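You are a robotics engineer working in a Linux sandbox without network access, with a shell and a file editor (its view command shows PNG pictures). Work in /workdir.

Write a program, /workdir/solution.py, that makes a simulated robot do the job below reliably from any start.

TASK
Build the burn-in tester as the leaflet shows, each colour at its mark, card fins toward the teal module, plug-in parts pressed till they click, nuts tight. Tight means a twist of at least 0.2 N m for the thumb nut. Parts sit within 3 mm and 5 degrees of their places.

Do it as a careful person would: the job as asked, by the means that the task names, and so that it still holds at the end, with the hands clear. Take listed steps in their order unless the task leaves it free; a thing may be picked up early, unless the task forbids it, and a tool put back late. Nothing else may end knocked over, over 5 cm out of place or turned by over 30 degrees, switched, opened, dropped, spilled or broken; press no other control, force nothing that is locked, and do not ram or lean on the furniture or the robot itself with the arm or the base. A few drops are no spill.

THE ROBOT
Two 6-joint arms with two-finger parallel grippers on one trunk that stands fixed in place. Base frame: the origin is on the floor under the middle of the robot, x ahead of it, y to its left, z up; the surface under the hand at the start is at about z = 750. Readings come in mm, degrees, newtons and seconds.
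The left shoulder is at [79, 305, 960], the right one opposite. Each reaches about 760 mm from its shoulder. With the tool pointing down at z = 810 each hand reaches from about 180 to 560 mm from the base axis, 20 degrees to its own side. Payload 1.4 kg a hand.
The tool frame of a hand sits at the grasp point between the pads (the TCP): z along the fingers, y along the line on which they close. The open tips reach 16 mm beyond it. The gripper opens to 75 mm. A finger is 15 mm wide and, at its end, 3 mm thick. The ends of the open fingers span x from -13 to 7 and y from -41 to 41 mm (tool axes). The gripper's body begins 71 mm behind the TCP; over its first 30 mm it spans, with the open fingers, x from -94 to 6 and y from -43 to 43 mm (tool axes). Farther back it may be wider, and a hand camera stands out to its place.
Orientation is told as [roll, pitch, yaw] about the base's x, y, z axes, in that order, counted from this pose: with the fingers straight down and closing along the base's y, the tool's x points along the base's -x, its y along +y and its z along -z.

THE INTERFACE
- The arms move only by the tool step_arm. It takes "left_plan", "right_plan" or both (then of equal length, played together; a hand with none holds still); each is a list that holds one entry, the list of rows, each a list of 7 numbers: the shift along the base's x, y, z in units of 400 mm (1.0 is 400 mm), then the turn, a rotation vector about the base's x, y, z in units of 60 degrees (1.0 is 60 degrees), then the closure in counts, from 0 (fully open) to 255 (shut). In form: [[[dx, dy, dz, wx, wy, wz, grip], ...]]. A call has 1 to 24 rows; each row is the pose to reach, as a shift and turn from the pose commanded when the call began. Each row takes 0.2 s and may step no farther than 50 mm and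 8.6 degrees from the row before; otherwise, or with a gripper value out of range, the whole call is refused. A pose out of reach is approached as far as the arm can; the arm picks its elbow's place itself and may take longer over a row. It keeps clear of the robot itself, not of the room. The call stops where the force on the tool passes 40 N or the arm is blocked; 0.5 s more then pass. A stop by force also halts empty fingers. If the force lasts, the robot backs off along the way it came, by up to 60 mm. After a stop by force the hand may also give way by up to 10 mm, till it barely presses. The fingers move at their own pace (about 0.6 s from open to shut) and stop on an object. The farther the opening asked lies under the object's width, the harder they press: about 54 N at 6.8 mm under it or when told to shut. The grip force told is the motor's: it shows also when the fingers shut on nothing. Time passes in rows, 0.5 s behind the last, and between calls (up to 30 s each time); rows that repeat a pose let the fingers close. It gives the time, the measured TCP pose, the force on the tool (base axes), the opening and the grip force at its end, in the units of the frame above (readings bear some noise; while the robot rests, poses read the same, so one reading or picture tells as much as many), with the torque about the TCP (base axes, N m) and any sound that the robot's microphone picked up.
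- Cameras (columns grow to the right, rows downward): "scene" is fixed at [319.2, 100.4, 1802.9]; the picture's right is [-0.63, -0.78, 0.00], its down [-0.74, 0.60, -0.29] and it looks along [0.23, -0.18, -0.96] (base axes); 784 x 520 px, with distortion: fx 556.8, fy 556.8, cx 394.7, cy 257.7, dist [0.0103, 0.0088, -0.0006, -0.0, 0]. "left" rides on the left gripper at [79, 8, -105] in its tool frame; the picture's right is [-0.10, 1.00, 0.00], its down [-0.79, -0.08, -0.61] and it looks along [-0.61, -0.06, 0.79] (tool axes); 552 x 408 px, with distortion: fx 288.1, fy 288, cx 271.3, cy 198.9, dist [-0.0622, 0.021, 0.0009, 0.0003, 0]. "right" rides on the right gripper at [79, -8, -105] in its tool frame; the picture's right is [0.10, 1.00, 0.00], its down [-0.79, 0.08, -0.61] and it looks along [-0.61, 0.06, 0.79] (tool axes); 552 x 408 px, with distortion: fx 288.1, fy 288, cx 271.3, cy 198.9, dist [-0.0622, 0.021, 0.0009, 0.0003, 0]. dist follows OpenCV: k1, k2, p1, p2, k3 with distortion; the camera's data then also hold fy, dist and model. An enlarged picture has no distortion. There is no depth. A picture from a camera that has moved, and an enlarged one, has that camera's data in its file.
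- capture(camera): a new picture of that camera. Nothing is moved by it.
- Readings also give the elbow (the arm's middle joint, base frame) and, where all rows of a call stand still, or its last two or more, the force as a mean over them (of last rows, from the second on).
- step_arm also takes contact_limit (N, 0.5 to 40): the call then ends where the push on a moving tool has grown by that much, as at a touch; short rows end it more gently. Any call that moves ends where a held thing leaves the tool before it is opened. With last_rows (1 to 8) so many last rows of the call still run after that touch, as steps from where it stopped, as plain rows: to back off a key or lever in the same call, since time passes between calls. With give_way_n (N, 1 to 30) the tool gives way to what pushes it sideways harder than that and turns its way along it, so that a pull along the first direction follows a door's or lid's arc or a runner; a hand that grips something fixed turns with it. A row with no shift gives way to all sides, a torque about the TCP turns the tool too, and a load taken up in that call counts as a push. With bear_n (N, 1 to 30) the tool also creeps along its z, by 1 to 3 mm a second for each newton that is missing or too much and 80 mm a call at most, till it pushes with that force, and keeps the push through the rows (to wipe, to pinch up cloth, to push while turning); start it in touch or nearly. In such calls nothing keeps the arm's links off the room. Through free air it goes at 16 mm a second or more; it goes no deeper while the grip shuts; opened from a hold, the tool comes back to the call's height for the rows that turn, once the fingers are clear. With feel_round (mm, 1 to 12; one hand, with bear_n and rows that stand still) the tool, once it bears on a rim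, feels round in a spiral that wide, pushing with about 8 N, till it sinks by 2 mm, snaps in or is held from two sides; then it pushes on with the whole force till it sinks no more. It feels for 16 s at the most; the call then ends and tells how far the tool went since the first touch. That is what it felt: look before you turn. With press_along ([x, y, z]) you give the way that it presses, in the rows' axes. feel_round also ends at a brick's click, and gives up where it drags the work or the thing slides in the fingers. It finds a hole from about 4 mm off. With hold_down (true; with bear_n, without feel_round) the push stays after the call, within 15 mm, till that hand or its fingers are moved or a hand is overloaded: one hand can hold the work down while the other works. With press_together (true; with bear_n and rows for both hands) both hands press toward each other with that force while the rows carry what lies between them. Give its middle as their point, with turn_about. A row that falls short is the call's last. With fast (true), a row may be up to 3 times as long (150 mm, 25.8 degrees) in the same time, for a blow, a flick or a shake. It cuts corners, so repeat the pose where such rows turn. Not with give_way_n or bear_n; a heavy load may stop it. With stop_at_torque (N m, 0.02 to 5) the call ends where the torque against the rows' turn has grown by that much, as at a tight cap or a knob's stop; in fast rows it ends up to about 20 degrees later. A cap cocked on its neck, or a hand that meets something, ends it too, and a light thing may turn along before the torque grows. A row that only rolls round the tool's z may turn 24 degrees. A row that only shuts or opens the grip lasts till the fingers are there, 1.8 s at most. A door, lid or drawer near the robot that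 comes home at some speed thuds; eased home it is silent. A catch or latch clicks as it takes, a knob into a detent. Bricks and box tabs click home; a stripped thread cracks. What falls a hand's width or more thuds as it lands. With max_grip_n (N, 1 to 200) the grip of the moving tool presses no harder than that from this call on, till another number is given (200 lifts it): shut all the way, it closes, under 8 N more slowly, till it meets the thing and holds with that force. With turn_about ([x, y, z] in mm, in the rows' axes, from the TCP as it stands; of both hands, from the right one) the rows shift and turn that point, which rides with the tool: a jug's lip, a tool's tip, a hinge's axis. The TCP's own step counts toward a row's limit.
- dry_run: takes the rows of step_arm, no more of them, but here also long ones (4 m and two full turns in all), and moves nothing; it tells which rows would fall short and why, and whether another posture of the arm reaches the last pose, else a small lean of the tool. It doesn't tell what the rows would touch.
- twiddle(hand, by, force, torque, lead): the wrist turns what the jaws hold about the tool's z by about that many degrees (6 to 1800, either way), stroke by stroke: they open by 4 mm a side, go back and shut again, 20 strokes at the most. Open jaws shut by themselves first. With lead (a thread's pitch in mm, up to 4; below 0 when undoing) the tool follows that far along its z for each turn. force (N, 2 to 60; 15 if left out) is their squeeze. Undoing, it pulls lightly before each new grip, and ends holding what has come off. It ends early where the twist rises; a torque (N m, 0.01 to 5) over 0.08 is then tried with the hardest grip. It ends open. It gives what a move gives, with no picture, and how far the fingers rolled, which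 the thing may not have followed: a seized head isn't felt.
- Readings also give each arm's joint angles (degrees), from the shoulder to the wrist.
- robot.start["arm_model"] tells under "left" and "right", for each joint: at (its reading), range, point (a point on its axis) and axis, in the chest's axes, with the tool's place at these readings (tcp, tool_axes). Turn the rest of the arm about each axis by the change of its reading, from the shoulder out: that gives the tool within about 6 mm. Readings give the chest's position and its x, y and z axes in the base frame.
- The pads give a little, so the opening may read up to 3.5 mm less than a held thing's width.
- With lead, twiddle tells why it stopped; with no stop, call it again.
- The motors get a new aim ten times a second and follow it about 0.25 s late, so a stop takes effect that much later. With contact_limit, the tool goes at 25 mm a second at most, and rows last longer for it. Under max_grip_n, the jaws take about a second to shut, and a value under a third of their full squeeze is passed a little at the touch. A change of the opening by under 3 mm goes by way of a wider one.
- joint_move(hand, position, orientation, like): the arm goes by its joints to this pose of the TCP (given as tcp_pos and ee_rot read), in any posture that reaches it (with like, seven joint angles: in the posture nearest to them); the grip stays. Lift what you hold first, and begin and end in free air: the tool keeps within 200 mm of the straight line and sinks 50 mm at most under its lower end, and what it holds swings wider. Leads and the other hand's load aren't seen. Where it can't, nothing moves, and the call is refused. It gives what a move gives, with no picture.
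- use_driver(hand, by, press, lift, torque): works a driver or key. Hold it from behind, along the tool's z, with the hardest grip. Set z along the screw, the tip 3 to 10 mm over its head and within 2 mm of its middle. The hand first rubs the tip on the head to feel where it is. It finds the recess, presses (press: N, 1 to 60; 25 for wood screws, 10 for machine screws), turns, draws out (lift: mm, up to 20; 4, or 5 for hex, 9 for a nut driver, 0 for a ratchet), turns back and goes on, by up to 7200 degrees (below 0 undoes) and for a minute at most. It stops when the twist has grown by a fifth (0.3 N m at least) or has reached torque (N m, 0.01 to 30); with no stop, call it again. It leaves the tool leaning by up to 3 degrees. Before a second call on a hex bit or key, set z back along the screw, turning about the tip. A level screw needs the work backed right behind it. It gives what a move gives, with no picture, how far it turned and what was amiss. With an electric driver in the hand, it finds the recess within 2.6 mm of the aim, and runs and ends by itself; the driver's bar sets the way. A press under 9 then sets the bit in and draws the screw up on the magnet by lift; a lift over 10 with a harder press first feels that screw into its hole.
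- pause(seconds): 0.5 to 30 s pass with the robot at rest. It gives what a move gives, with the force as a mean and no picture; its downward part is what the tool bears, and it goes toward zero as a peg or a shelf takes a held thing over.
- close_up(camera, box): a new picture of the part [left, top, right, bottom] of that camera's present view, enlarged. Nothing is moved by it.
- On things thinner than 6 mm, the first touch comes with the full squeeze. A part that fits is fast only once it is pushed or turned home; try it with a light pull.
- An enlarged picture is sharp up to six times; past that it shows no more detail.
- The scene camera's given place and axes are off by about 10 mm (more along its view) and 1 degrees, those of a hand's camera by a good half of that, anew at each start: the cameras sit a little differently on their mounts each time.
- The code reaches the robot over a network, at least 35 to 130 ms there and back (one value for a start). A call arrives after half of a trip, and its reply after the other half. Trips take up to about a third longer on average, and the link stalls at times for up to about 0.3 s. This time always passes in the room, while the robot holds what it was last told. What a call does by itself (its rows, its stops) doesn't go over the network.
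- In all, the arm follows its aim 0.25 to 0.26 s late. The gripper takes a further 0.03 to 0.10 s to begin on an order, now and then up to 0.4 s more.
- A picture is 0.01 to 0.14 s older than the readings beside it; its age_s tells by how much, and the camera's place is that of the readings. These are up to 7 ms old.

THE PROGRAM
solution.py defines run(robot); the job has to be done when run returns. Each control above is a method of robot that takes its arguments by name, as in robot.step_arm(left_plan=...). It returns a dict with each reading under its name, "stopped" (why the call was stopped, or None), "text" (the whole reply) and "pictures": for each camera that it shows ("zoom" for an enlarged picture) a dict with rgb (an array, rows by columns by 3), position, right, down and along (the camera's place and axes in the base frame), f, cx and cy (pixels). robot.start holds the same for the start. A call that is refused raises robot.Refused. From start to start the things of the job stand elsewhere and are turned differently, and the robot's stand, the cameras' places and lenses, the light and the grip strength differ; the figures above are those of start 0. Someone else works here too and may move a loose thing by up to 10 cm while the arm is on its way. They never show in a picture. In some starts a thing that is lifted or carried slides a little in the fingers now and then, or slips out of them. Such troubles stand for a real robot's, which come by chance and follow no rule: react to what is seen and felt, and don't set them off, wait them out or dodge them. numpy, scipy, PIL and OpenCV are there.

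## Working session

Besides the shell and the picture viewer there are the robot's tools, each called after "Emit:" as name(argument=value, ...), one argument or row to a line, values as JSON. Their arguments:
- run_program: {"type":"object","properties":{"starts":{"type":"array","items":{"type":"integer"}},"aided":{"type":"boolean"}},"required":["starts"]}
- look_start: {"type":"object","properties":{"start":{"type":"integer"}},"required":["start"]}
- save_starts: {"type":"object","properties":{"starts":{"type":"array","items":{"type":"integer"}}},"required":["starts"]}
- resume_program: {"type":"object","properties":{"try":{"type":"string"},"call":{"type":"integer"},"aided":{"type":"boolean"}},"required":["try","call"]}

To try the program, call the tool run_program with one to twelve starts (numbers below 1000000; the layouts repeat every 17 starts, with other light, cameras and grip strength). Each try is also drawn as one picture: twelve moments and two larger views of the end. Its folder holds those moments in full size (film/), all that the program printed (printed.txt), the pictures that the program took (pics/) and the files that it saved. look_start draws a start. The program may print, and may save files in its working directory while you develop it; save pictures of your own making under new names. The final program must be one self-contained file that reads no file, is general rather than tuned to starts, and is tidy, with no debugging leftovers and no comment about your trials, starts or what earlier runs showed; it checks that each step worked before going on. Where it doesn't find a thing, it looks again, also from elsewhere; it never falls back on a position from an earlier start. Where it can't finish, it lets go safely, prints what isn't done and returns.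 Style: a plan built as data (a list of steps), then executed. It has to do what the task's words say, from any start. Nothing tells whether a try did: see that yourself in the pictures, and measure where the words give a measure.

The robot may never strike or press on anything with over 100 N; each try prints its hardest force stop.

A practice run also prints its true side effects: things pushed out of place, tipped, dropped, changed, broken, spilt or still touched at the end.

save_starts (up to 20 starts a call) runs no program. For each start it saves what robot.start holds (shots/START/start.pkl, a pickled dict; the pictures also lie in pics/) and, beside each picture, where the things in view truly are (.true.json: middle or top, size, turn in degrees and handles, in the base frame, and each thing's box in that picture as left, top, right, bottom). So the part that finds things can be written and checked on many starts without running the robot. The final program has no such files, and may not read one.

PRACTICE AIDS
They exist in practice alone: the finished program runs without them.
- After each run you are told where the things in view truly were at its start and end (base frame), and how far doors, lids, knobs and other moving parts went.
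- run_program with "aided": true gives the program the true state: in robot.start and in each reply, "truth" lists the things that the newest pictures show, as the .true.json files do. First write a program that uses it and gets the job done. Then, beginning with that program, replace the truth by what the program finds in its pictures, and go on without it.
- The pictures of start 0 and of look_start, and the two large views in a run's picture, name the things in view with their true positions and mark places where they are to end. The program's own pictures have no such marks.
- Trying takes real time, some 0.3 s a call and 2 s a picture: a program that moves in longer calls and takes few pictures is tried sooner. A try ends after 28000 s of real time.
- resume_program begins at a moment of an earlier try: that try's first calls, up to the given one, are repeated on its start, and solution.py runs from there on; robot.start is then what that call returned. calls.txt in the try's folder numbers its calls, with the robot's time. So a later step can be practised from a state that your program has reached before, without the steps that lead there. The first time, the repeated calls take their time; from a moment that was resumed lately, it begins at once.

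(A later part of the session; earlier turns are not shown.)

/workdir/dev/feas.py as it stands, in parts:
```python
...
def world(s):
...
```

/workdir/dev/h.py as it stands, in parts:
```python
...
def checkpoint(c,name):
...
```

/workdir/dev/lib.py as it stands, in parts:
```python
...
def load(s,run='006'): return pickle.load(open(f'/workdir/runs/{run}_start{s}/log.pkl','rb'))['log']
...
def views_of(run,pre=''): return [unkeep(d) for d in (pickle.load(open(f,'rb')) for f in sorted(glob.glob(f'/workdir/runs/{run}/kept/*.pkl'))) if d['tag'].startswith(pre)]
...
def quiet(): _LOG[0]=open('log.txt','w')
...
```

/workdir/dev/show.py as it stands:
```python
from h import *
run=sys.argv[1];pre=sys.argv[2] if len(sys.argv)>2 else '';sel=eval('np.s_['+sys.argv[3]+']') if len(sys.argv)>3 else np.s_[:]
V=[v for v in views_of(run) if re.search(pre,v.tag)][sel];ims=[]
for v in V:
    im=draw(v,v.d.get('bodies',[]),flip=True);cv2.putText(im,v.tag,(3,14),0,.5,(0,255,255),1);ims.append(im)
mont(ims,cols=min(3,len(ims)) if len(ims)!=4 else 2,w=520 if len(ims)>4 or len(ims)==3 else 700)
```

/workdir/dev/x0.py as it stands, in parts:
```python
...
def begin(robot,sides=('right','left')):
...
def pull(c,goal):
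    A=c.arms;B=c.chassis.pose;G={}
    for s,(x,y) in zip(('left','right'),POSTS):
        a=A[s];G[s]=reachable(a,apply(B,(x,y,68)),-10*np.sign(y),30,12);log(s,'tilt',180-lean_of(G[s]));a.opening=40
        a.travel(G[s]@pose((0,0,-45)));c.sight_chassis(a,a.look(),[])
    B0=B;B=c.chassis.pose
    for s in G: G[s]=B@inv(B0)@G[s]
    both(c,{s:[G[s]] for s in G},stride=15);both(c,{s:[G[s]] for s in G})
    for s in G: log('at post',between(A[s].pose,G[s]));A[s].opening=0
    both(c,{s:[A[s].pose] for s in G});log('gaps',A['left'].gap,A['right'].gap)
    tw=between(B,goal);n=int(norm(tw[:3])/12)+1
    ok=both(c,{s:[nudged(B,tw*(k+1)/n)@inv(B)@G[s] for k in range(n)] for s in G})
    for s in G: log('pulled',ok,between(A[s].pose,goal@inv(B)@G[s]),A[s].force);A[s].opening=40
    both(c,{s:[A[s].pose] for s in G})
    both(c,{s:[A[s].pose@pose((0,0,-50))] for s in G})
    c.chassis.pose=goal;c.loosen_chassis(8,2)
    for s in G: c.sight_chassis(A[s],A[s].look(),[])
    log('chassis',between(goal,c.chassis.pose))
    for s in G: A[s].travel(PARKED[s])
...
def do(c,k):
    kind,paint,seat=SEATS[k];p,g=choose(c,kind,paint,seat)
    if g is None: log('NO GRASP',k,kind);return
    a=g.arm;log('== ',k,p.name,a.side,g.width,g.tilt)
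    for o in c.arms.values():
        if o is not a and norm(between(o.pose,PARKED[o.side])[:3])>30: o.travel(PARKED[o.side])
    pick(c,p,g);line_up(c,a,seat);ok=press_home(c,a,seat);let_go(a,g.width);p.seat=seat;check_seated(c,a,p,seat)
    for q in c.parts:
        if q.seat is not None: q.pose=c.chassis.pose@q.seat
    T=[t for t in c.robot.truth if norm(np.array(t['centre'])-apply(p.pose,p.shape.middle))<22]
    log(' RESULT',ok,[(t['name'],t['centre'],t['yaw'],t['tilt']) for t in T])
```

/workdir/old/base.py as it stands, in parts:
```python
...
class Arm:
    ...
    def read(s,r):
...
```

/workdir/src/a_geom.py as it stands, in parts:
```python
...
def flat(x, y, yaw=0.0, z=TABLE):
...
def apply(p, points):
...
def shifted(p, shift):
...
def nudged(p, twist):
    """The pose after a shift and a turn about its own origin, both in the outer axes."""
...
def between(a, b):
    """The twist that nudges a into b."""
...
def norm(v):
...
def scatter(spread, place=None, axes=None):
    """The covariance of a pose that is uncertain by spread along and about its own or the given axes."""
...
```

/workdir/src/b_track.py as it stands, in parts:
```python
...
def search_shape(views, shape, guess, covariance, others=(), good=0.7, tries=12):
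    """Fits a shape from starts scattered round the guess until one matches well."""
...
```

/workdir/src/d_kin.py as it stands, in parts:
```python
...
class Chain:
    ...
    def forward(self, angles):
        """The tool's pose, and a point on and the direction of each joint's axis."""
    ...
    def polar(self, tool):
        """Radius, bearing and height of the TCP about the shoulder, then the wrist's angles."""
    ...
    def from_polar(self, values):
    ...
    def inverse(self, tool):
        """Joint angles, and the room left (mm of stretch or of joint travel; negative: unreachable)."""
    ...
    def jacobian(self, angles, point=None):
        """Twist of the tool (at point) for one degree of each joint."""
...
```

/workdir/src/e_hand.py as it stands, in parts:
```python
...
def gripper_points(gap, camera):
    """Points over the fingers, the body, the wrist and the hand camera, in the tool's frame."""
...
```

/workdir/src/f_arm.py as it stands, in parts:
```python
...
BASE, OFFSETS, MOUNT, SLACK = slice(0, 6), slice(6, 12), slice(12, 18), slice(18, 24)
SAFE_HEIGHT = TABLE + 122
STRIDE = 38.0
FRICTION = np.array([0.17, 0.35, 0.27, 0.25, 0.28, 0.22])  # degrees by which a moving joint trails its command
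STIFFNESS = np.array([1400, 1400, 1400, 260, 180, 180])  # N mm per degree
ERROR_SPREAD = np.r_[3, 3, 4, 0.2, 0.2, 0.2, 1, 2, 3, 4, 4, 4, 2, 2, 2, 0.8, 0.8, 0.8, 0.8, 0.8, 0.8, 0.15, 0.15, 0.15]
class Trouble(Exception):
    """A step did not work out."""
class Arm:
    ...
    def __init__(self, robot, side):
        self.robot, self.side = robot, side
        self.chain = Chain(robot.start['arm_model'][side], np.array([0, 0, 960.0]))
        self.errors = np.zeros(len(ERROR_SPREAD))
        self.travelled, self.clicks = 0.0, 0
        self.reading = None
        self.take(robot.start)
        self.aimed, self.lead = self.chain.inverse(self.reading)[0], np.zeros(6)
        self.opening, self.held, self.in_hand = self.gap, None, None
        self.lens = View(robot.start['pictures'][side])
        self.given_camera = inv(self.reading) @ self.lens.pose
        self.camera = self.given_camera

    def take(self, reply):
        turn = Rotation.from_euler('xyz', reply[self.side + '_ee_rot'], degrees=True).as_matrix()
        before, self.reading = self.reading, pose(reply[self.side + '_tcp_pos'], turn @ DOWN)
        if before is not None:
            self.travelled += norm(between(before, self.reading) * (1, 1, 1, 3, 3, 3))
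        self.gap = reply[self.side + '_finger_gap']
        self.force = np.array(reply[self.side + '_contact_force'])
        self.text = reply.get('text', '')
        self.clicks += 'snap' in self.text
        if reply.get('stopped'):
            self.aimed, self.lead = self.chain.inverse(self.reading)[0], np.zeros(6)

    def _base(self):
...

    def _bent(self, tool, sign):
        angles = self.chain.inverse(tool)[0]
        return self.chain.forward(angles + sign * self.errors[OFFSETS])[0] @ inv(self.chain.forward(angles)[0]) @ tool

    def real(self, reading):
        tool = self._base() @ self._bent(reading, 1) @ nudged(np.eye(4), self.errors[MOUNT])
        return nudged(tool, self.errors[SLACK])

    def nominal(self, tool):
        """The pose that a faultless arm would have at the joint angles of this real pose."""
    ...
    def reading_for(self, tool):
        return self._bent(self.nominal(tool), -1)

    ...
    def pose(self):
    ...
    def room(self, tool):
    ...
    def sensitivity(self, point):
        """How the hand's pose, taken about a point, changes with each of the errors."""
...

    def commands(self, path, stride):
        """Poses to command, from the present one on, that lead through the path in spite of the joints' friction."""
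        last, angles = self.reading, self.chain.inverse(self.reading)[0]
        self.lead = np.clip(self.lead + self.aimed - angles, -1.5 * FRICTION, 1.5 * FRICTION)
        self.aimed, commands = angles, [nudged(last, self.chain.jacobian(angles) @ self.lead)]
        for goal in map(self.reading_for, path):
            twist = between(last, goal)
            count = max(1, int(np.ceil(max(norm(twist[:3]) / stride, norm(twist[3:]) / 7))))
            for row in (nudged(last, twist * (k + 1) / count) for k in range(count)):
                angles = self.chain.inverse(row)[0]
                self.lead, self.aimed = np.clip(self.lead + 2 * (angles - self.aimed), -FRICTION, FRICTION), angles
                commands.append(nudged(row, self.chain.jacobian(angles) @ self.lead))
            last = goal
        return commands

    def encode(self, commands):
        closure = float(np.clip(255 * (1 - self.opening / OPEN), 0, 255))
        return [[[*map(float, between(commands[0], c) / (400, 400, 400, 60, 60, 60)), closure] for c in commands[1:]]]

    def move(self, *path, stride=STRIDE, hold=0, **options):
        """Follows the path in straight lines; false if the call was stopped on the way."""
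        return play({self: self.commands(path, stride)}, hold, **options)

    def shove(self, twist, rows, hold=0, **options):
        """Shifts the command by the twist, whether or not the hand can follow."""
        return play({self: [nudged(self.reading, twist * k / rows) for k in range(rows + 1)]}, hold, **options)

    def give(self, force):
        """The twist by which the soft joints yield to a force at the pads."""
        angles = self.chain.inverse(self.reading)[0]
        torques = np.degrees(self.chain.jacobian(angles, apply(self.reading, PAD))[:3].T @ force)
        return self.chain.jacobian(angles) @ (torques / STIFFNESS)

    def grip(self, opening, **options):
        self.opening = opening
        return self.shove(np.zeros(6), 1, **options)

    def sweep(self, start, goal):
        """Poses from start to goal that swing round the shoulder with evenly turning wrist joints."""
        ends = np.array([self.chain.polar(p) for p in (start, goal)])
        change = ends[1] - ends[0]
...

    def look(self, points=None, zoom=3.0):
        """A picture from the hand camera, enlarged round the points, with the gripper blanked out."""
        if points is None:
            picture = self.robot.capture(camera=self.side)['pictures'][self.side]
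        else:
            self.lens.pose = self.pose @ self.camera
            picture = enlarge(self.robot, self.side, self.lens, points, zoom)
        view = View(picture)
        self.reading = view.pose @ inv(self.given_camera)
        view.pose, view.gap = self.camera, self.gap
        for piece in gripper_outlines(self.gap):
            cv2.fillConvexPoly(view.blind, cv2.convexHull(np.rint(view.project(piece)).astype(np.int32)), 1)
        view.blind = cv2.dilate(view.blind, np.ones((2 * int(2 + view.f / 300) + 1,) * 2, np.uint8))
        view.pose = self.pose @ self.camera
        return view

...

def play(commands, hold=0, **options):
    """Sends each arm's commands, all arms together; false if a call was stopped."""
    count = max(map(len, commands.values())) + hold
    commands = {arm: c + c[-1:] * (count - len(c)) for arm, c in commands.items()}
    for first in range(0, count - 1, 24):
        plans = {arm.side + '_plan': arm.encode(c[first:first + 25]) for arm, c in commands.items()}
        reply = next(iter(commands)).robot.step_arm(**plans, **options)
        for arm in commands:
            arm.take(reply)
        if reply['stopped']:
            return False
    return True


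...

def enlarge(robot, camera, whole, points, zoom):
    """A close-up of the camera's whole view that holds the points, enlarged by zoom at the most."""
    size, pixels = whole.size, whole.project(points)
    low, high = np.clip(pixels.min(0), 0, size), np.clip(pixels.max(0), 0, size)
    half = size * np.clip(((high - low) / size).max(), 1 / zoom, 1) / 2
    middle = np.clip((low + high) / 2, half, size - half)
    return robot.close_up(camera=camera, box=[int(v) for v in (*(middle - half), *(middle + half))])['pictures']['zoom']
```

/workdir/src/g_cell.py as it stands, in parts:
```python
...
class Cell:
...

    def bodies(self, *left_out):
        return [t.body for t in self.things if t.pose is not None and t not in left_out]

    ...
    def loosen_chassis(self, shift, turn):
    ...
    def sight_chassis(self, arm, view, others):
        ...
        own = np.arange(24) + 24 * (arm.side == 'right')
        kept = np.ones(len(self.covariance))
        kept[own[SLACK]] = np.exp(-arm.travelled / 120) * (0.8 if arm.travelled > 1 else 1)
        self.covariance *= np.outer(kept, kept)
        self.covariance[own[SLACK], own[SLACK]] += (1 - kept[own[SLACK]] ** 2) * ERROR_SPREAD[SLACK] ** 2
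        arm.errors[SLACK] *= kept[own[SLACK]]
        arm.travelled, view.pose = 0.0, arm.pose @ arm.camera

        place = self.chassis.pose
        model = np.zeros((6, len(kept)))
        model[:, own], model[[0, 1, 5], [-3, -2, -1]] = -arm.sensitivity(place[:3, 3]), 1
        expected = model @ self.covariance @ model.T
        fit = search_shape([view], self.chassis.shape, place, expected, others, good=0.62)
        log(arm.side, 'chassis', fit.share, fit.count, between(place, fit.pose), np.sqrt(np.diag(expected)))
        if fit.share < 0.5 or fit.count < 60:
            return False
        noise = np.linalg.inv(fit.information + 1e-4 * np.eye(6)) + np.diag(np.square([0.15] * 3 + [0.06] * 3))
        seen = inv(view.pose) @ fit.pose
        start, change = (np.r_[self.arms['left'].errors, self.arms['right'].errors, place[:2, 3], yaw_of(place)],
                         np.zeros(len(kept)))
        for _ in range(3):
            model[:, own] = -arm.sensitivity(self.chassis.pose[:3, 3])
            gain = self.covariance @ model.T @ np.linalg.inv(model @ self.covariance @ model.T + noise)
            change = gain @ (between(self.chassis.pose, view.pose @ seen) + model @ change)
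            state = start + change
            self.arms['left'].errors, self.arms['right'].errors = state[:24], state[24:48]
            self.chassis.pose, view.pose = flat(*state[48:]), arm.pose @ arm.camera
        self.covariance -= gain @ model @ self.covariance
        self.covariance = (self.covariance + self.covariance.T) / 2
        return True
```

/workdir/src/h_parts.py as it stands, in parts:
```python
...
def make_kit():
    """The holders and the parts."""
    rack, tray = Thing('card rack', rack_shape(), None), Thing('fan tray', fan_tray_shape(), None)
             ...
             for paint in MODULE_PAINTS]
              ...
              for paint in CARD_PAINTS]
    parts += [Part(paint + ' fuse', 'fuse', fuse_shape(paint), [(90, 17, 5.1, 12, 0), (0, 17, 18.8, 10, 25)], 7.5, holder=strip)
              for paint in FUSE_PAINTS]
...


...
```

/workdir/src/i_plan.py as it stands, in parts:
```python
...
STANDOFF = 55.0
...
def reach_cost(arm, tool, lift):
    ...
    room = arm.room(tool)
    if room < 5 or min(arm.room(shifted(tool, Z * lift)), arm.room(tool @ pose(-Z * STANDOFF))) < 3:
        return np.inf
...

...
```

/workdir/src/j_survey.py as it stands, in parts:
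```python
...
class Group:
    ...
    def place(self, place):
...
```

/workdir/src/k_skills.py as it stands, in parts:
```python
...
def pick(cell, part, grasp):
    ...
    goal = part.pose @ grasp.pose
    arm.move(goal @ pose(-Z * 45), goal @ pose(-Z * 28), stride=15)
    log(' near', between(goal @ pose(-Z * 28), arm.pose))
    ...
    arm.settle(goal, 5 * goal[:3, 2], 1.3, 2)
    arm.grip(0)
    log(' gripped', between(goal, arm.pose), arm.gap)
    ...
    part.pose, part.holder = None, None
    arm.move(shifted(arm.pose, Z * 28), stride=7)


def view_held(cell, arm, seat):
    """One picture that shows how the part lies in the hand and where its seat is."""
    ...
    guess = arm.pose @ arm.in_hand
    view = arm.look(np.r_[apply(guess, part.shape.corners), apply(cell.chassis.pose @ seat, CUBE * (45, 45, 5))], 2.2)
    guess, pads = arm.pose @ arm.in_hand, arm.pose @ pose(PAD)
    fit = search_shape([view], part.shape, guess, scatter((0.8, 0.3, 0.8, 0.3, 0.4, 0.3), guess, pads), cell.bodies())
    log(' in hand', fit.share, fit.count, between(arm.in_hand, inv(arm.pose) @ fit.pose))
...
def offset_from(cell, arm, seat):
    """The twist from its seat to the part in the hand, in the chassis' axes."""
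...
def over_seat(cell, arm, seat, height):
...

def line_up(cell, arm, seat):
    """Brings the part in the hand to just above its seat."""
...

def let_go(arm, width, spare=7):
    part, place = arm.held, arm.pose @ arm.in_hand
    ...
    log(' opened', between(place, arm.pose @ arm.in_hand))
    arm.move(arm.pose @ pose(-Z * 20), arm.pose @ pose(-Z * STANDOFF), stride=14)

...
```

```bash
cd /workdir/dev; cat > /tmp/a.py <<'EOF'
import sys;sys.path.insert(0,'/workdir/dev')
from h import *
V=views_of('011_start0','held fan')
for v in V[:2]: print(between(np.eye(4),v.d['tool']),between(np.eye(4),v.pose),v.f,v.centre, between(np.eye(4),v.d['bodies'][1][1]))
import json
for f in sorted(glob.glob('/workdir/runs/011_start0/pics/*.json')):
    d=json.load(open(f))
    if 'position' in d and abs(d['position'][2]-V[0].pose[2,3])<25 and abs(d['position'][1]-V[0].pose[1,3])<15 and d['position'][0]>350: print(f[-22:],d['position'],d['along'],d.get('age_s'))
c=pickle.load(open('/workdir/runs/011_start0/ck_3.pkl','rb'));print(c.arms['left'].errors,c.arms['right'].errors,np.sqrt(np.diag(c.covariance)))
c=pickle.load(open('/workdir/runs/011_start0/ck_4.pkl','rb'));print(c.arms['left'].errors)
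a=c.arms['left']
for p,r in(([495.3, -64.6, 928.0],[-4.6, -30.5, 4.8]),([493.2, -65.1, 929.5],[-4.3, -30.2, 4.6])):
    t=pose(p,Rotation.from_euler('xyz',r,degrees=True).as_matrix()@DOWN);print(a.chain.inverse(t),between(t,a.real(t)))
print(a.chain.range,a.chain.kink)
EOF
python3 /tmp/a.py; ls ../runs/011_start0/pics | head -3
```

```text
[484.87 -54.74 914.6   -0.41 151.42   1.14] [357.73 -50.25 966.37  91.05  81.08  57.31] 525.1 [350.9 380. ] [412.52 -43.22 750.     0.     0.    -0.87]
[485.3  -57.02 921.38  -0.64 150.9    0.41] [357.69 -52.1  971.94  90.26  80.91  57.2 ] 523.4 [349.7 379.3] [412.52 -43.22 750.     0.     0.    -0.87]
t0/pics/013_right.json [373.6, -55.8, 944.0] [0.8898, -0.1037, -0.4443] 0.022
rt0/pics/166_zoom.json [372.3, -58.6, 975.5] [0.9271, -0.0448, -0.3724] 0.046
rt0/pics/168_zoom.json [372.2, -60.4, 980.7] [0.9301, -0.0481, -0.3642] 0.052
[ 0.39  0.35 -0.34  0.13 -0.09 -0.01  0.2   0.42 -0.04  2.31  0.77 -2.07 -2.83 -0.43 -0.82 -0.44  0.01  0.18  0.48  0.44 -0.04  0.02 -0.03 -0.  ] [-0.4  -0.68 -2.84 -0.38 -0.47  0.02  0.49  1.12 -1.8   3.73  0.45 -2.46 -1.26 -0.96  0.1  -0.03 -0.4   0.1   0.14  0.69  0.36  0.11 -0.12  0.02] [2.74 2.45 2.48 0.18 0.19 0.2  0.41 0.37 0.48 0.42 0.22 0.8  0.97 1.03 1.33 0.21 0.17 0.76 0.7  0.72 0.72 0.12 0.12 0.12 2.74 2.44 1.72 0.13 0.16 0.2  0.4  0.23 0.22 0.24 0.13 0.76 0.92 0.96 1.28
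 0.15 0.13 0.75 0.46 0.38 0.4  0.1  0.1  0.09 2.37 3.16 0.37]
[-0.03  2.67 -2.84  0.34 -0.26 -0.02  0.53  1.42 -2.09  3.49  0.43 -1.74 -3.1   0.52 -0.91 -0.62 -0.12  0.27  0.49  0.8  -0.34  0.02 -0.14  0.1 ]
(array([ 42.46,  63.45,  21.3 ,  70.16, 108.49,  41.86]), np.float64(1.1189053108295184)) [-6.94  8.98 -7.33  4.11  1.27 -1.7 ]
(array([ 42.64,  66.94,  13.75,  74.65, 108.5 ,  42.  ]), np.float64(-0.06296374771113733)) [-7.34  9.39 -7.5   4.11  1.27 -1.71]
[[-148.  173.]
 [ -88.  118.]
 [   2.  175.]
 [ -88.   88.]
 [   2.  178.]
 [-118.  118.]] 13.751721211289638
000_left.json
000_left.png
000_right.json
```

```bash
cd /workdir; awk '/==  11/,0' runs/011_start0/log.txt | cut -c1-120; cd dev; python3 show.py 011_start0 'fuse'
```

```text
1223 ==  11 purple fuse right 5.10 12
1240 inspect purple fuse right 0.74 55 [-5.4 0.6 0.4 0.4 0.9 -0.3]
1242  near [0.1 -0.6 0.7 -0.0 -0.3 0.2]
1243  at [-0.5 -0.2 -0.7 0.0 -0.3 0.2]
1245  gripped [-0.8 0.3 -0.1 -0.0 -0.1 -0.1] 4.40
1256  in hand 0.92 34 [0.5 -0.0 -0.2 -0.0 0.0 -0.0]
1259 right chassis 0.45 264 [-11.1 -3.4 0.1 0.2 -0.1 2.3] [1.5 1.5 0.9 0.2 0.2 0.2]
1268  low [-0.9 1.2 15.3 0.2 -0.2 0.1]
1269  in hand 0.51 18 [-0.5 0.6 -0.4 -0.2 0.0 0.1]
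1270 right chassis 0.69 274 [-9.4 -0.8 -1.8 1.5 -0.7 2.8] [1.4 1.5 0.9 0.2 0.2 0.2]
1292  settled [-0.8 -0.7 9.9 -0.0 0.2 -0.0]
1294  down [-0.2 -0.2 4.8 -0.0 -0.0 0.0] [-1.0 0.5 3.5] 0
1296  press [-1.5 0.4 -1.4 -0.3 0.1 0.1] [-1.2 -1.5 10.8] 1
1299  press [-2.0 -0.4 -2.9 -0.5 0.3 0.1] [-0.4 -1.1 17.8] 1
1302  unloaded [0.2 -0.4 0.3 -0.4 0.1 -0.1] [4.4 4.6 2.3]
1303  opened [1.3 1.7 -0.4 0.2 -0.4 0.1]
1306 right chassis 0.68 377 [-0.7 0.6 -1.7 -0.3 0.6 1.9] [0.9 0.9 0.8 0.2 0.2 0.1]
1306  SEATED purple fuse 0.96 [-0.8 0.0 0.1 0.7 -0.7 -0.5]
1306  RESULT True [('purple blade fuse', [351.0, 4.0, 774.0], -89.0, 2)]
1306 CHECKPOINT 11 331
1306 ==  12 orange fuse right 5.10 12
1310 inspect orange fuse right 0.75 61 [2.3 -1.3 1.3 -0.8 1.2 -1.5]
1311  near [1.1 0.6 -2.5 -0.0 -0.3 0.1]
1311  at [-1.6 0.1 -2.0 0.0 -0.0 0.2]
1315  gripped [-0.5 0.2 -0.7 -0.1 -0.1 0.2] 7.00
```

View /workdir/pics/m.png

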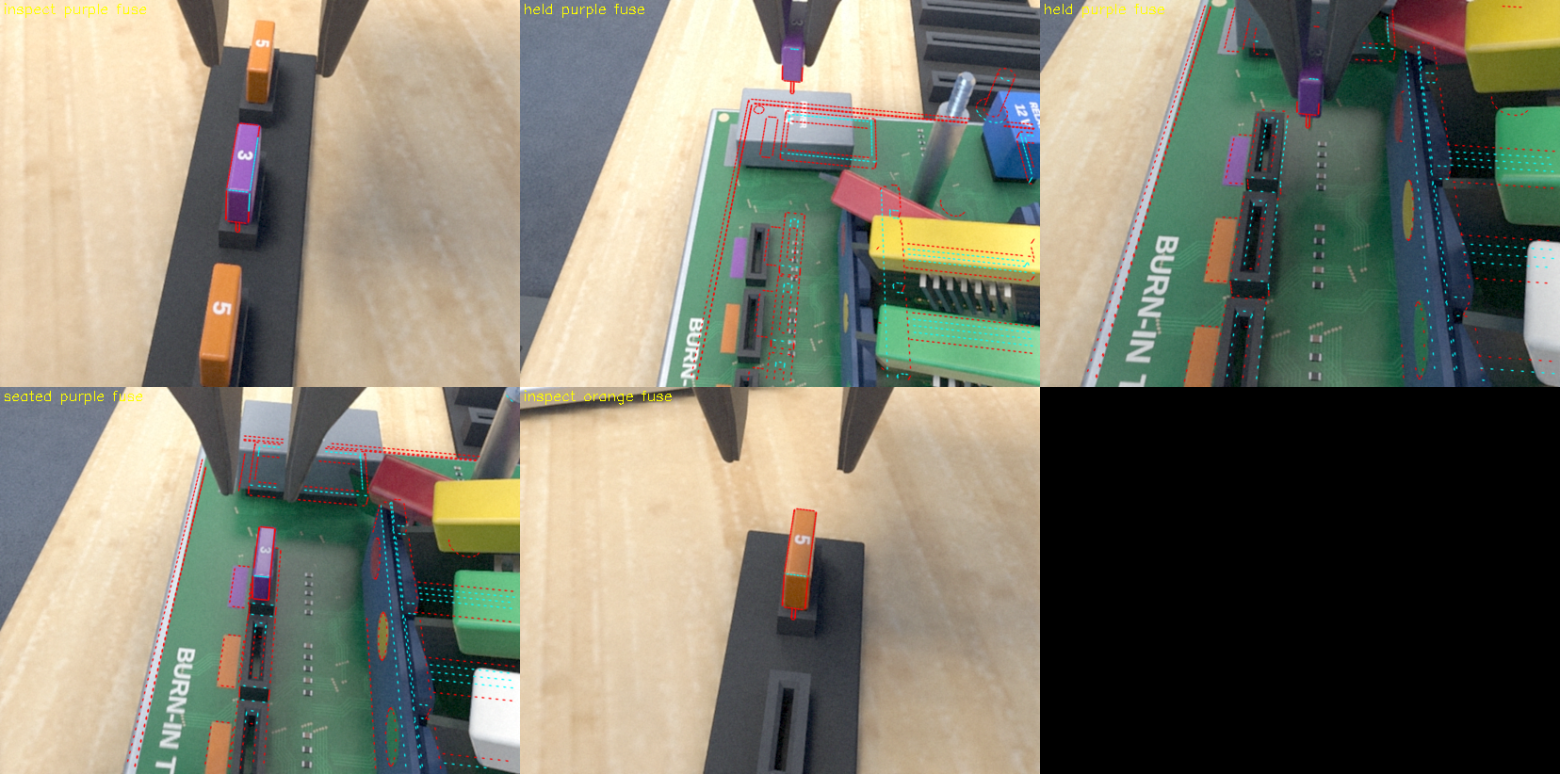

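```bash
cd /workdir
python3 - <<'EOF'
s=open('/workdir/src/f_arm.py').read()
a=s.index("    def commands(self");b=s.index("    def look(self")
s=s[:a]+'''    def commands(self, path, stride):
        """Poses to command that lead through the path in spite of the joints' friction."""
        last, commands = self.reading, []
        self.aimed = self.chain.inverse(last)[0]
        for goal in map(self.reading_for, path):
            twist = between(last, goal)
            count = max(1, int(np.ceil(max(norm(twist[:3]) / stride, norm(twist[3:]) / 7))))
            for row in (nudged(last, twist * (k + 1) / count) for k in range(count)):
                angles = self.chain.inverse(row)[0]
                self.lead, self.aimed = np.clip(self.lead + 2 * (angles - self.aimed), -FRICTION, FRICTION), angles
                commands.append(self._bent(row, self.lead + self.bias))
            last = goal
        return commands

    def learn_bias(self):
        """Takes the miss of a move through free air into later commands."""
        miss = self.aimed - self.chain.inverse(self.reading)[0]
        if np.abs(miss).max() < 2:
            self.bias = np.clip(self.bias + 0.6 * miss, -1.2, 1.2)

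    def encode(self, commands):
        closure = float(np.clip(255 * (1 - self.opening / OPEN), 0, 255))
        return [[[*map(float, between(self.command, c) / (400, 400, 400, 60, 60, 60)), closure] for c in commands]]

    def move(self, *path, stride=STRIDE, free=True, **options):
        """Follows the path in straight lines; false if the call was cut short."""
        return move_together({self: path}, stride, free, **options)

    def push(self, force, goal=None, rows=3):
        """Commands the pose at which the soft joints bear on the pads with that force."""
        reading = self.reading if goal is None else self.reading_for(goal)
        levers = self.chain.jacobian(self.chain.inverse(reading)[0], apply(reading, PAD))[:3]
        twist = between(self.command, self._bent(reading, self.bias + self.lead + np.degrees(levers.T @ force) / STIFFNESS))
        return play({self: [nudged(self.command, twist * (k + 1) / rows) for k in range(rows)]})

    def relax(self):
        """Takes the strain off the hand where it is."""
        self.lead = np.zeros(6)
        self.push(np.zeros(3))

    def grip(self, opening, **options):
        self.opening = opening
        return play({self: [self.command]}, **options)

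    def sweep(self, start, goal):
        """Poses from start to goal that swing round the shoulder with evenly turning wrist joints."""
        ends = np.array([self.chain.polar(p) for p in (start, goal)])
        change, twist = ends[1] - ends[0], between(start, goal)
        count = 1 + int(max(norm(twist[:3]) / 33, norm(twist[3:]) / 6, np.abs(change[3:]).max() / 7))
        return [self.chain.from_polar(ends[0] + change * (k + 1) / count) for k in range(count)]

    def eased(self, tool, room=10):
        """The pose tipped, or else drawn in, as little as it takes to lie well within reach."""
        outward = np.r_[tool[:2, 3] - self.chain.base, 0] / norm(tool[:2, 3] - self.chain.base)
        for draw in range(0, 200, 15):
            for tip in sorted(range(-30, 31, 2), key=abs):
                eased = nudged(tool, np.r_[-draw * outward, tip * np.cross(outward, Z)])
                if self.room(eased) >= room:
                    return eased
        return tool

    def raised(self, tool):
        """The pose lifted till the hand and what it holds clear everything on the bench."""
        points = gripper_points(max(self.opening, self.gap), self.camera)
        if self.held:
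            points = np.r_[points, apply(self.in_hand, self.held.shape.corners)]
        eased = tool
        for _ in range(3):
            lift = SAFE_HEIGHT - apply(eased, points)[:, 2].min()
            tool = shifted(tool, Z * max(0.0, lift))
            eased = self.eased(tool)
        return eased

    def travel(self, goal):
        """Up, across and down to the goal."""
        start, end = self.raised(self.pose), self.raised(goal)
        if not self.move(start, *map(self.raised, self.sweep(start, end)), end, goal):
            raise Trouble(f'the {self.side} arm was stopped on its way')

    def settle(self, goal, way, within=0.8, tries=3):
        """Arrives at the goal in short steps along the way, and again from there if it misses."""
        for _ in range(tries):
            self.move(shifted(goal, -way), shifted(goal, -way / 2), stride=10)
            self.move(goal)
            if norm(between(self.pose, goal)[:3]) < within:
                break
        return norm(between(self.pose, goal)[:3])

'''+s[b:]
a=s.index("def play(");b=s.index("def enlarge(")
s=s[:a]+'''def play(commands, **options):
    """Sends each arm's commands, all arms together; false if a call was cut short."""
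    rows = {arm: [] for arm in commands}
    for arm, poses in commands.items():
        for last, goal in zip([arm.command, *poses], poses):
            twist = between(last, goal)
            count = 1 + int(max(norm(twist[:3]) / 48, norm(twist[3:]) / 8.3))
            rows[arm] += [nudged(last, twist * (k + 1) / count) for k in range(count)]
    count = max(map(len, rows.values()))
    for first in range(0, count, 24):
        parts = {arm: (r + r[-1:] * (count - len(r)))[first:first + 24] for arm, r in rows.items()}
        reply = next(iter(rows)).robot.step_arm(**{arm.side + '_plan': arm.encode(p) for arm, p in parts.items()}, **options)
        short = bool(reply['stopped']) or 'out of reach' in reply['text']
        for arm, part in parts.items():
            arm.take(reply)
            arm.command = arm.reading if short else part[-1]
        if short:
            return False
    return True


def move_together(paths, stride=STRIDE, free=True, **options):
    """Leads each arm through its path; free says that nothing is touched on the way."""
    arrived = play({arm: arm.commands(path, stride) for arm, path in paths.items()}, **options)
    for arm in paths if arrived and free else ():
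        arm.learn_bias()
    return arrived


'''+s[b:]
s=s.replace("""        if reply.get('stopped'):
            self.aimed, self.lead = self.chain.inverse(self.reading)[0], np.zeros(6)
""","")
s=s.replace("        self.aimed, self.lead = self.chain.inverse(self.reading)[0], np.zeros(6)\n","        self.command, (self.aimed, self.lead, self.bias) = self.reading, np.zeros((3, 6))\n")
s=s.replace("""    def _bent(self, tool, sign):
        angles = self.chain.inverse(tool)[0]
        return self.chain.forward(angles + sign * self.errors[OFFSETS])[0]""","""    def _bent(self, tool, offsets):
        angles = self.chain.inverse(tool)[0]
        return self.chain.forward(angles + offsets)[0]""").replace("self._bent(reading, 1)","self._bent(reading, self.errors[OFFSETS])").replace("self._bent(self.nominal(tool), -1)","self._bent(self.nominal(tool), -self.errors[OFFSETS])")
s=s.replace("[1400, 1400, 1400, 260, 180, 180]","[1400, 1400, 1400, 180, 180, 180]")
open('/workdir/src/f_arm.py','w').write(s)

s=open('/workdir/src/g_cell.py').read()
s=s.replace("""    def bodies(self, *left_out):
""","""    def place_chassis(self, place):
        self.chassis.pose = place
        for part in self.parts:
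            if part.seat is not None:
                part.pose = place @ part.seat

    def bodies(self, *left_out):
""")
a=s.index("        place = self.chassis.pose\n");b=s.index("        seen = inv(view.pose)")
s=s[:a]+'''        place = self.chassis.pose
        model = np.zeros((6, len(kept)))
        model[:, own], model[[0, 1, 5], [-3, -2, -1]] = -arm.sensitivity(place[:3, 3]), 1
        for slid in (0.0, 8.0):
            covariance = self.covariance + np.diag(np.r_[np.zeros(48), slid, slid, slid / 4] ** 2)
            expected = model @ covariance @ model.T
            fit = search_shape([view], self.chassis.shape, place, expected, others, good=0.7, tries=8)
            if fit.share < 0.55 or fit.count < 80:
                log(arm.side, 'chassis FAILED', fit.share, fit.count, between(place, fit.pose))
                continue
            noise = np.linalg.inv(fit.information + 1e-4 * np.eye(6)) + np.diag(np.square([0.15] * 3 + [0.06] * 3))
            surprise = between(place, fit.pose) @ np.linalg.solve(expected + noise, between(place, fit.pose))
            log(arm.side, 'chassis', fit.share, fit.count, between(place, fit.pose), surprise)
            if surprise < (80 if slid else 30):
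                break
        else:
            return False
        self.covariance = covariance
'''+s[b:]
s=s.replace("            self.chassis.pose, view.pose = flat(*state[48:]), arm.pose @ arm.camera\n","            self.place_chassis(flat(*state[48:]))\n            view.pose = arm.pose @ arm.camera\n")
open('/workdir/src/g_cell.py','w').write(s)

s=open('/workdir/src/h_parts.py').read()
s=s.replace("[(90, 17, 5.1, 12, 0), (0, 17, 18.8, 10, 25)]","[(90, 19.5, 5.1, 12, 0), (0, 19.5, 18.8, 10, 25)]")
open('/workdir/src/h_parts.py','w').write(s)
s=open('/workdir/src/i_plan.py').read()
s=s.replace("if room < 5 or min(arm.room(shifted(tool, Z * lift)), arm.room(tool @ pose(-Z * STANDOFF))) < 3:","if min(room, arm.room(shifted(tool, Z * lift)), arm.room(tool @ pose(-Z * STANDOFF))) < 7:")
open('/workdir/src/i_plan.py','w').write(s)

s=open('/workdir/src/k_skills.py').read()
a=s.index("    arm.move(goal @ pose(-Z * 45)");b=s.index("    arm.grip(0)")
s=s[:a]+'''    for back in (30, 20):
        arm.move(goal @ pose(-Z * (back + 10)), goal @ pose(-Z * back), stride=12)
    log(' near', between(goal @ pose(-Z * 20), arm.pose))
    arm.move(goal, stride=7)
    log(' at', between(goal, arm.pose))
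    if norm(between(goal, arm.pose)[:3]) > 1.5:
        arm.settle(goal, 8 * goal[:3, 2], 1.5, 2)
'''+s[b:]
s=s.replace("arm.move(shifted(arm.pose, Z * 28), stride=7)","arm.move(shifted(arm.pose, Z * 28), stride=7, free=False)")
s=s.replace("scatter((0.8, 0.3, 0.8, 0.3, 0.4, 0.3), guess, pads)","scatter((1.0, 0.3, 1.0, 0.4, 0.4, 0.4), guess, pads)")
s=s.replace("def view_held(cell, arm, seat):","def view_held(cell, arm, seat, zoom=2.2):").replace("CUBE * (45, 45, 5))], 2.2)","CUBE * (45, 45, 5))], zoom)")
a=s.index("def line_up(");b=s.index("def let_go(")
s=s[:a]+'''def carry_over(cell, arm, seat):
    """Brings the part in the hand over its seat, with a look from afar first."""
    over = arm.raised(over_seat(cell, arm, seat, arm.held.entry))
    arm.travel(arm.raised(shifted(over, -80 * over[:3, 2] * (1, 1, 0))))
    if not view_held(cell, arm, seat, 1.2):
        raise Trouble('the chassis is not where it was')
    arm.move(arm.raised(over_seat(cell, arm, seat, arm.held.entry)), over_seat(cell, arm, seat, arm.held.entry + 25), stride=25)


def line_up(cell, arm, seat, aside=(0, 0, 0)):
    """Brings the part in the hand to just above its seat."""
    entry = arm.held.entry
    arm.move(over_seat(cell, arm, seat, entry + 16), over_seat(cell, arm, seat, entry + 11), stride=10)
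    log(' low', offset_from(cell, arm, seat))
    view_held(cell, arm, seat)
    arm.settle(shifted(over_seat(cell, arm, seat, entry + 3), aside), -Z * 7, 1.0)
    log(' settled', offset_from(cell, arm, seat))


def lower(cell, arm, seat, aside=(0, 0, 0)):
    """Lowers the part into its guides; false if it catches on the way."""
    for height in np.arange(arm.held.entry - 7, 2, -9):
        arm.move(shifted(over_seat(cell, arm, seat, height), aside), stride=3.5, free=False)
        log(' in', height, offset_from(cell, arm, seat), arm.force)
        if offset_from(cell, arm, seat)[2] > height + 5:
            return False
    arm.move(shifted(over_seat(cell, arm, seat, 0), aside), stride=3, free=False)
    log(' down', offset_from(cell, arm, seat), arm.force, arm.clicks)
    return True


def press_home(cell, arm, seat):
    """Presses the part harder and harder; true once it clicks."""
    clicks = arm.clicks
    if lower(cell, arm, seat):
        for force in (9, 15, 21):
            pressed = arm.push(-Z * force)
            log(' press', offset_from(cell, arm, seat), arm.force, arm.clicks - clicks)
            if not pressed or arm.clicks > clicks:
                break
    arm.relax()
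    cell.loosen_chassis(1.0, 0.3)
    log(' unloaded', offset_from(cell, arm, seat), arm.force)
    return arm.clicks > clicks


def plug_in(cell, arm, seat):
    carry_over(cell, arm, seat)
    for _ in range(3):
        line_up(cell, arm, seat)
        if press_home(cell, arm, seat):
            return True
        arm.move(shifted(arm.pose, Z * (arm.held.entry + 22 - offset_from(cell, arm, seat)[2])), stride=7, free=False)
    raise Trouble(f'the {arm.held.name} did not click in')


'''+s[b:]
s=s.replace("arm.pose @ pose(-Z * STANDOFF), stride=14)","arm.pose @ pose(-Z * STANDOFF), stride=14)")
open('/workdir/src/k_skills.py','w').write(s)
s=open('/workdir/dev/x0.py').read()
s=s.replace("line_up(c,a,seat);ok=press_home(c,a,seat);","ok=plug_in(c,a,seat);")
s=s.replace("for s in G})\n    for s in G: log('pulled'","for s in G},free=False)\n    for s in G: log('pulled'")
open('/workdir/dev/x0.py','w').write(s)
EOF
cat > solution.py <<'EOF'
import sys;sys.path.insert(0,'/workdir/dev')
from x0 import *
def run(robot):
    quiet()
    c=begin(robot);A=c.arms;B=c.chassis.pose
    pull(c,flat(400,-45));checkpoint(c,'pulled')
    for k in range(16):
        do(c,k);checkpoint(c,'%d'%k)
EOF
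cd dev; python3 -c "
from feas import *
c=world(0);a=c.arms['left'];t=time.time();g=pose((480,-77,830),aim(0,30));print(between(g,a.raised(g)),time.time()-t)"
```

```text
[ 0.    0.   59.71 -1.34 -1.49  0.  ] 0.004557371139526367
```

Emit:
run_program(
  starts=[0],
  aided=true,
)

```text
start 0: the program crashed; ended at 286 s after 198 calls; force stops 0; side effects: br fan1 is still touched; picture: runs/013_start0/film.png
truly, at the start (base frame, mm): retaining bar middle [696.0, -336.0, 766.0], turned -83.0 degrees; fan cartridge middle [590.0, 283.0, 784.0], turned -56.0 degrees; fan cartridge middle [643.0, 203.0, 784.0], turned -56.0 degrees; plug-in relay middle [554.0, -280.0, 767.0], turned -127.0 degrees; plug-in relay middle [562.0, -387.0, 767.0], turned -125.0 degrees; power module middle [614.0, -304.0, 763.0], turned -98.0 degrees; network module middle [619.0, -240.0, 763.0], turned -76.0 degrees; red computer card middle [474.0, 170.0, 786.0], turned -90.0 degrees; yellow computer card middle [473.0, 106.0, 786.0], turned -90.0 degrees; green computer card middle [474.0, 234.0, 786.0], turned -90.0 degrees; white computer card middle [473.0, 138.0, 786.0], turned -90.0 degrees; orange computer card middle [474.0, 202.0, 786.0], turned -90.0 degrees; purple blade fuse middle [479.0, -288.0, 764.0], turned -109.0 degrees; orange blade fuse middle [491.0, -254.0, 764.0], turned -109.0 degrees; orange blade fuse middle [467.0, -322.0, 764.0], turned -109.0 degrees; purple blade fuse middle [444.0, -391.0, 764.0], turned -109.0 degrees
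truly, at the end (base frame, mm): retaining bar middle [696.0, -336.0, 766.0], turned -83.0 degrees; fan cartridge middle [485.0, -82.0, 793.0], turned -91.0 degrees; fan cartridge middle [488.0, -20.0, 826.0], turned -91.0 degrees; plug-in relay middle [475.0, 59.0, 780.0], turned -91.0 degrees; plug-in relay middle [471.0, -152.0, 780.0], turned -91.0 degrees; power module middle [371.0, 61.0, 776.0], turned -91.0 degrees; network module middle [367.0, -151.0, 776.0], turned -91.0 degrees; red computer card middle [474.0, 170.0, 786.0], turned -90.0 degrees; yellow computer card middle [473.0, 106.0, 786.0], turned -90.0 degrees; green computer card middle [474.0, 234.0, 786.0], turned -90.0 degrees; white computer card middle [473.0, 138.0, 786.0], turned -90.0 degrees; orange computer card middle [474.0, 202.0, 786.0], turned -90.0 degrees; purple blade fuse middle [479.0, -288.0, 764.0], turned -109.0 degrees; orange blade fuse middle [491.0, -254.0, 764.0], turned -109.0 degrees; orange blade fuse middle [467.0, -322.0, 764.0], turned -109.0 degrees; purple blade fuse middle [444.0, -391.0, 764.0], turned -109.0 degrees
Traceback (most recent call last):
  File "solution.py", line 8, in run
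    do(c,k);checkpoint(c,'%d'%k)
    ~~^^^^^
  File "/workdir/dev/x0.py", line 53, in do
    pick(c,p,g);ok=plug_in(c,a,seat);let_go(a,g.width);p.seat=seat;check_seated(c,a,p,seat)
                   ~~~~~~~^^^^^^^^^^
  File "/workdir/src/k_skills.py", line 134, in plug_in
    raise Trouble(f'the {arm.held.name} did not click in')
lib.Trouble: the fan did not click in
```

```bash
cd /workdir; awk '/==  0/,0' runs/013_start0/log.txt | grep -vE 'CHECK|opened|near|RESULT' | cut -c5-100 | sed -n '1,19p;52,140p'; cd dev;  python3 show.py 013_start0 'fan' -6:
```

```text
 ==  0 grey module right 30 24
 inspect grey module right 0.53 69 [-5.7 -2.9 -2.0 -0.3 -0.1 -0.4]
  at [0.3 -0.5 0.9 0.1 -0.1 -0.0]
  gripped [1.7 -0.2 2.0 -0.1 -0.3 -0.1] 29.10
  in hand 0.91 59 [0.3 -0.2 -2.0 0.1 1.1 -0.4]
 right chassis 0.95 530 [-0.2 0.2 1.9 0.2 0.0 -0.1] 3.80
  low [-0.2 -0.7 16.1 -0.3 0.1 -0.1]
  in hand 0.93 57 [0.1 -0.0 -0.5 -0.0 -0.4 -0.0]
 right chassis 0.86 282 [-0.6 -0.2 0.5 0.2 0.2 0.1] 2.77
  settled [1.3 -0.1 10.0 0.1 -0.1 -0.2]
  down [0.0 0.9 5.3 0.2 -0.0 -0.1] [-0.3 -0.1 2.0] 0
  press [-2.6 1.0 1.4 0.0 0.4 0.2] [2.9 3.0 8.7] 0
  press [-4.9 0.5 -3.1 -0.2 0.9 0.3] [2.9 1.5 13.7] 1
  unloaded [-1.4 1.4 -0.2 -0.0 0.3 0.0] [-4.0 -7.1 -0.4]
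 right chassis 0.92 556 [-1.2 1.5 1.3 0.1 -0.1 0.0] 5.05
  SEATED grey module 0.99 [-1.3 0.0 1.7 0.0 1.5 0.2]
 ==  1 teal module right 30 24
 inspect teal module right 0.76 102 [-4.9 -1.6 -2.2 -0.0 -0.3 0.4]
  at [0.4 0.1 0.5 -0.3 -0.4 -0.0]
  gripped [0.3 -0.6 -0.6 0.0 -0.0 -0.1] 27.20
  in hand 1.00 83 [-1.4 -0.1 0.8 0.1 -0.9 -0.1]
 right chassis 0.94 568 [0.8 -1.9 -1.1 -0.0 0.0 0.1] 3.91
  low [0.5 0.5 16.6 -0.1 -0.1 0.1]
  in hand 0.68 54 [0.2 0.4 -0.2 0.1 0.4 0.0]
 right chassis 0.79 231 [-0.7 -0.2 -1.0 -0.3 0.2 0.1] 3.80
  settled [-1.4 -1.1 8.7 -0.2 0.6 -0.1]
  down [2.2 0.6 3.1 -0.1 -0.6 -0.1] [1.1 0.4 2.5] 3
  press [1.5 -0.0 -0.3 -0.6 -0.7 -0.1] [2.4 0.2 8.9] 0
  press [1.1 0.2 -4.1 -0.8 -0.7 0.0] [5.0 -0.3 13.7] 1
  unloaded [2.2 0.6 -1.5 -0.6 -1.0 -0.1] [-5.9 -2.4 0.1]
 right chassis 0.83 333 [0.2 -0.2 -0.2 -0.2 0.1 -0.0] 1.16
  SEATED relay 0.98 [0.8 -0.1 0.1 -0.6 -1.5 -0.0]
 ==  4 fan left 60 30
 inspect fan left 1.00 104 [-7.1 1.2 0.0 0.5 0.1 -0.6]
  at [-0.3 -0.0 0.6 0.2 0.0 -0.0]
  gripped [0.2 0.5 0.6 -0.3 0.2 -0.2] 59.30
  in hand 0.99 132 [-2.4 0.7 0.9 -0.6 -0.2 0.0]
 left chassis 0.84 286 [-0.0 0.5 0.9 -0.0 0.2 0.1] 1.55
  low [-1.4 0.0 27.5 0.3 0.1 -0.2]
  in hand 0.99 83 [-0.1 0.1 0.1 -0.2 -0.1 -0.0]
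 left chassis 0.59 180 [-0.9 -0.4 0.7 -0.0 0.3 -0.0] 3.07
  settled [2.1 0.3 21.8 0.1 -0.1 0.1]
  in 9 [1.3 1.1 11.1 -0.1 -0.1 0.1] [9.2 -10.4 0.2]
  down [0.2 0.6 5.4 -0.2 -0.2 0.0] [-0.4 0.3 3.1] 0
  press [-3.5 -0.7 -1.6 -0.3 0.2 -0.4] [-6.0 7.4 7.0] 0
  press [-4.5 -0.4 -5.8 -0.0 0.4 -0.5] [3.3 -4.6 15.8] 1
  unloaded [0.8 1.0 0.1 -0.5 -0.7 -0.2] [6.2 -7.3 1.6]
 left chassis 0.57 233 [-0.4 0.2 -0.1 -0.1 -0.3 -0.1] 3.48
  SEATED fan 0.98 [0.1 0.0 0.6 -1.3 -0.2 -0.1]
 ==  5 fan left 15 40
 inspect fan left 1.00 115 [0.1 -1.9 0.4 0.1 0.3 -0.0]
  at [-0.5 1.1 0.6 -0.2 0.1 0.4]
  gripped [0.3 1.1 1.1 -0.2 -0.1 0.3] 14.10
  in hand 0.85 46 [0.1 -0.4 -0.3 0.5 0.3 -0.3]
 left chassis 0.82 445 [-1.5 -2.4 0.8 -0.3 0.3 -0.2] 3.80
  low [-0.2 0.1 26.3 -0.0 0.1 -0.0]
  in hand 0.42 32 [-0.7 1.0 0.3 -0.9 -0.1 0.7]
 left chassis 0.67 301 [-0.1 -0.6 -0.5 -0.3 0.2 0.1] 3.59
  settled [0.3 0.5 18.5 0.0 0.2 0.1]
  in 9 [0.7 -0.0 14.8 -0.6 0.2 0.1] [5.5 -1.2 0.7]
  unloaded [1.3 1.1 15.5 -0.6 0.2 0.2] [1.6 -0.5 -0.9]
  low [2.1 -1.1 28.9 -0.3 -0.7 0.0]
  in hand 0.76 56 [0.1 -0.8 -0.4 0.8 0.1 -0.6]
 left chassis 0.72 312 [-1.1 -1.3 -0.5 -0.2 0.1 -0.1] 3.58
  settled [0.2 -0.8 18.7 -0.3 0.1 -0.0]
  in 9 [0.6 0.7 14.8 0.2 0.0 0.1] [-1.0 1.4 2.0]
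  unloaded [0.8 1.2 15.3 0.2 0.0 0.2] [-7.7 4.3 -0.7]
  low [-1.9 0.3 25.7 -0.0 0.1 -0.2]
  in hand 0.48 30 [0.3 2.9 -1.5 -2.4 0.0 2.2]
 left chassis 0.72 326 [-0.4 -0.2 -0.4 -0.1 0.1 -0.1] 1.05
  settled [-0.2 0.3 18.9 0.3 0.1 -0.1]
  in 9 [4.7 -4.1 17.7 -1.0 -0.7 0.3] [9.1 -3.3 2.6]
  unloaded [4.4 -4.1 18.8 -1.0 -0.5 0.1] [-3.0 0.2 -1.0]
```

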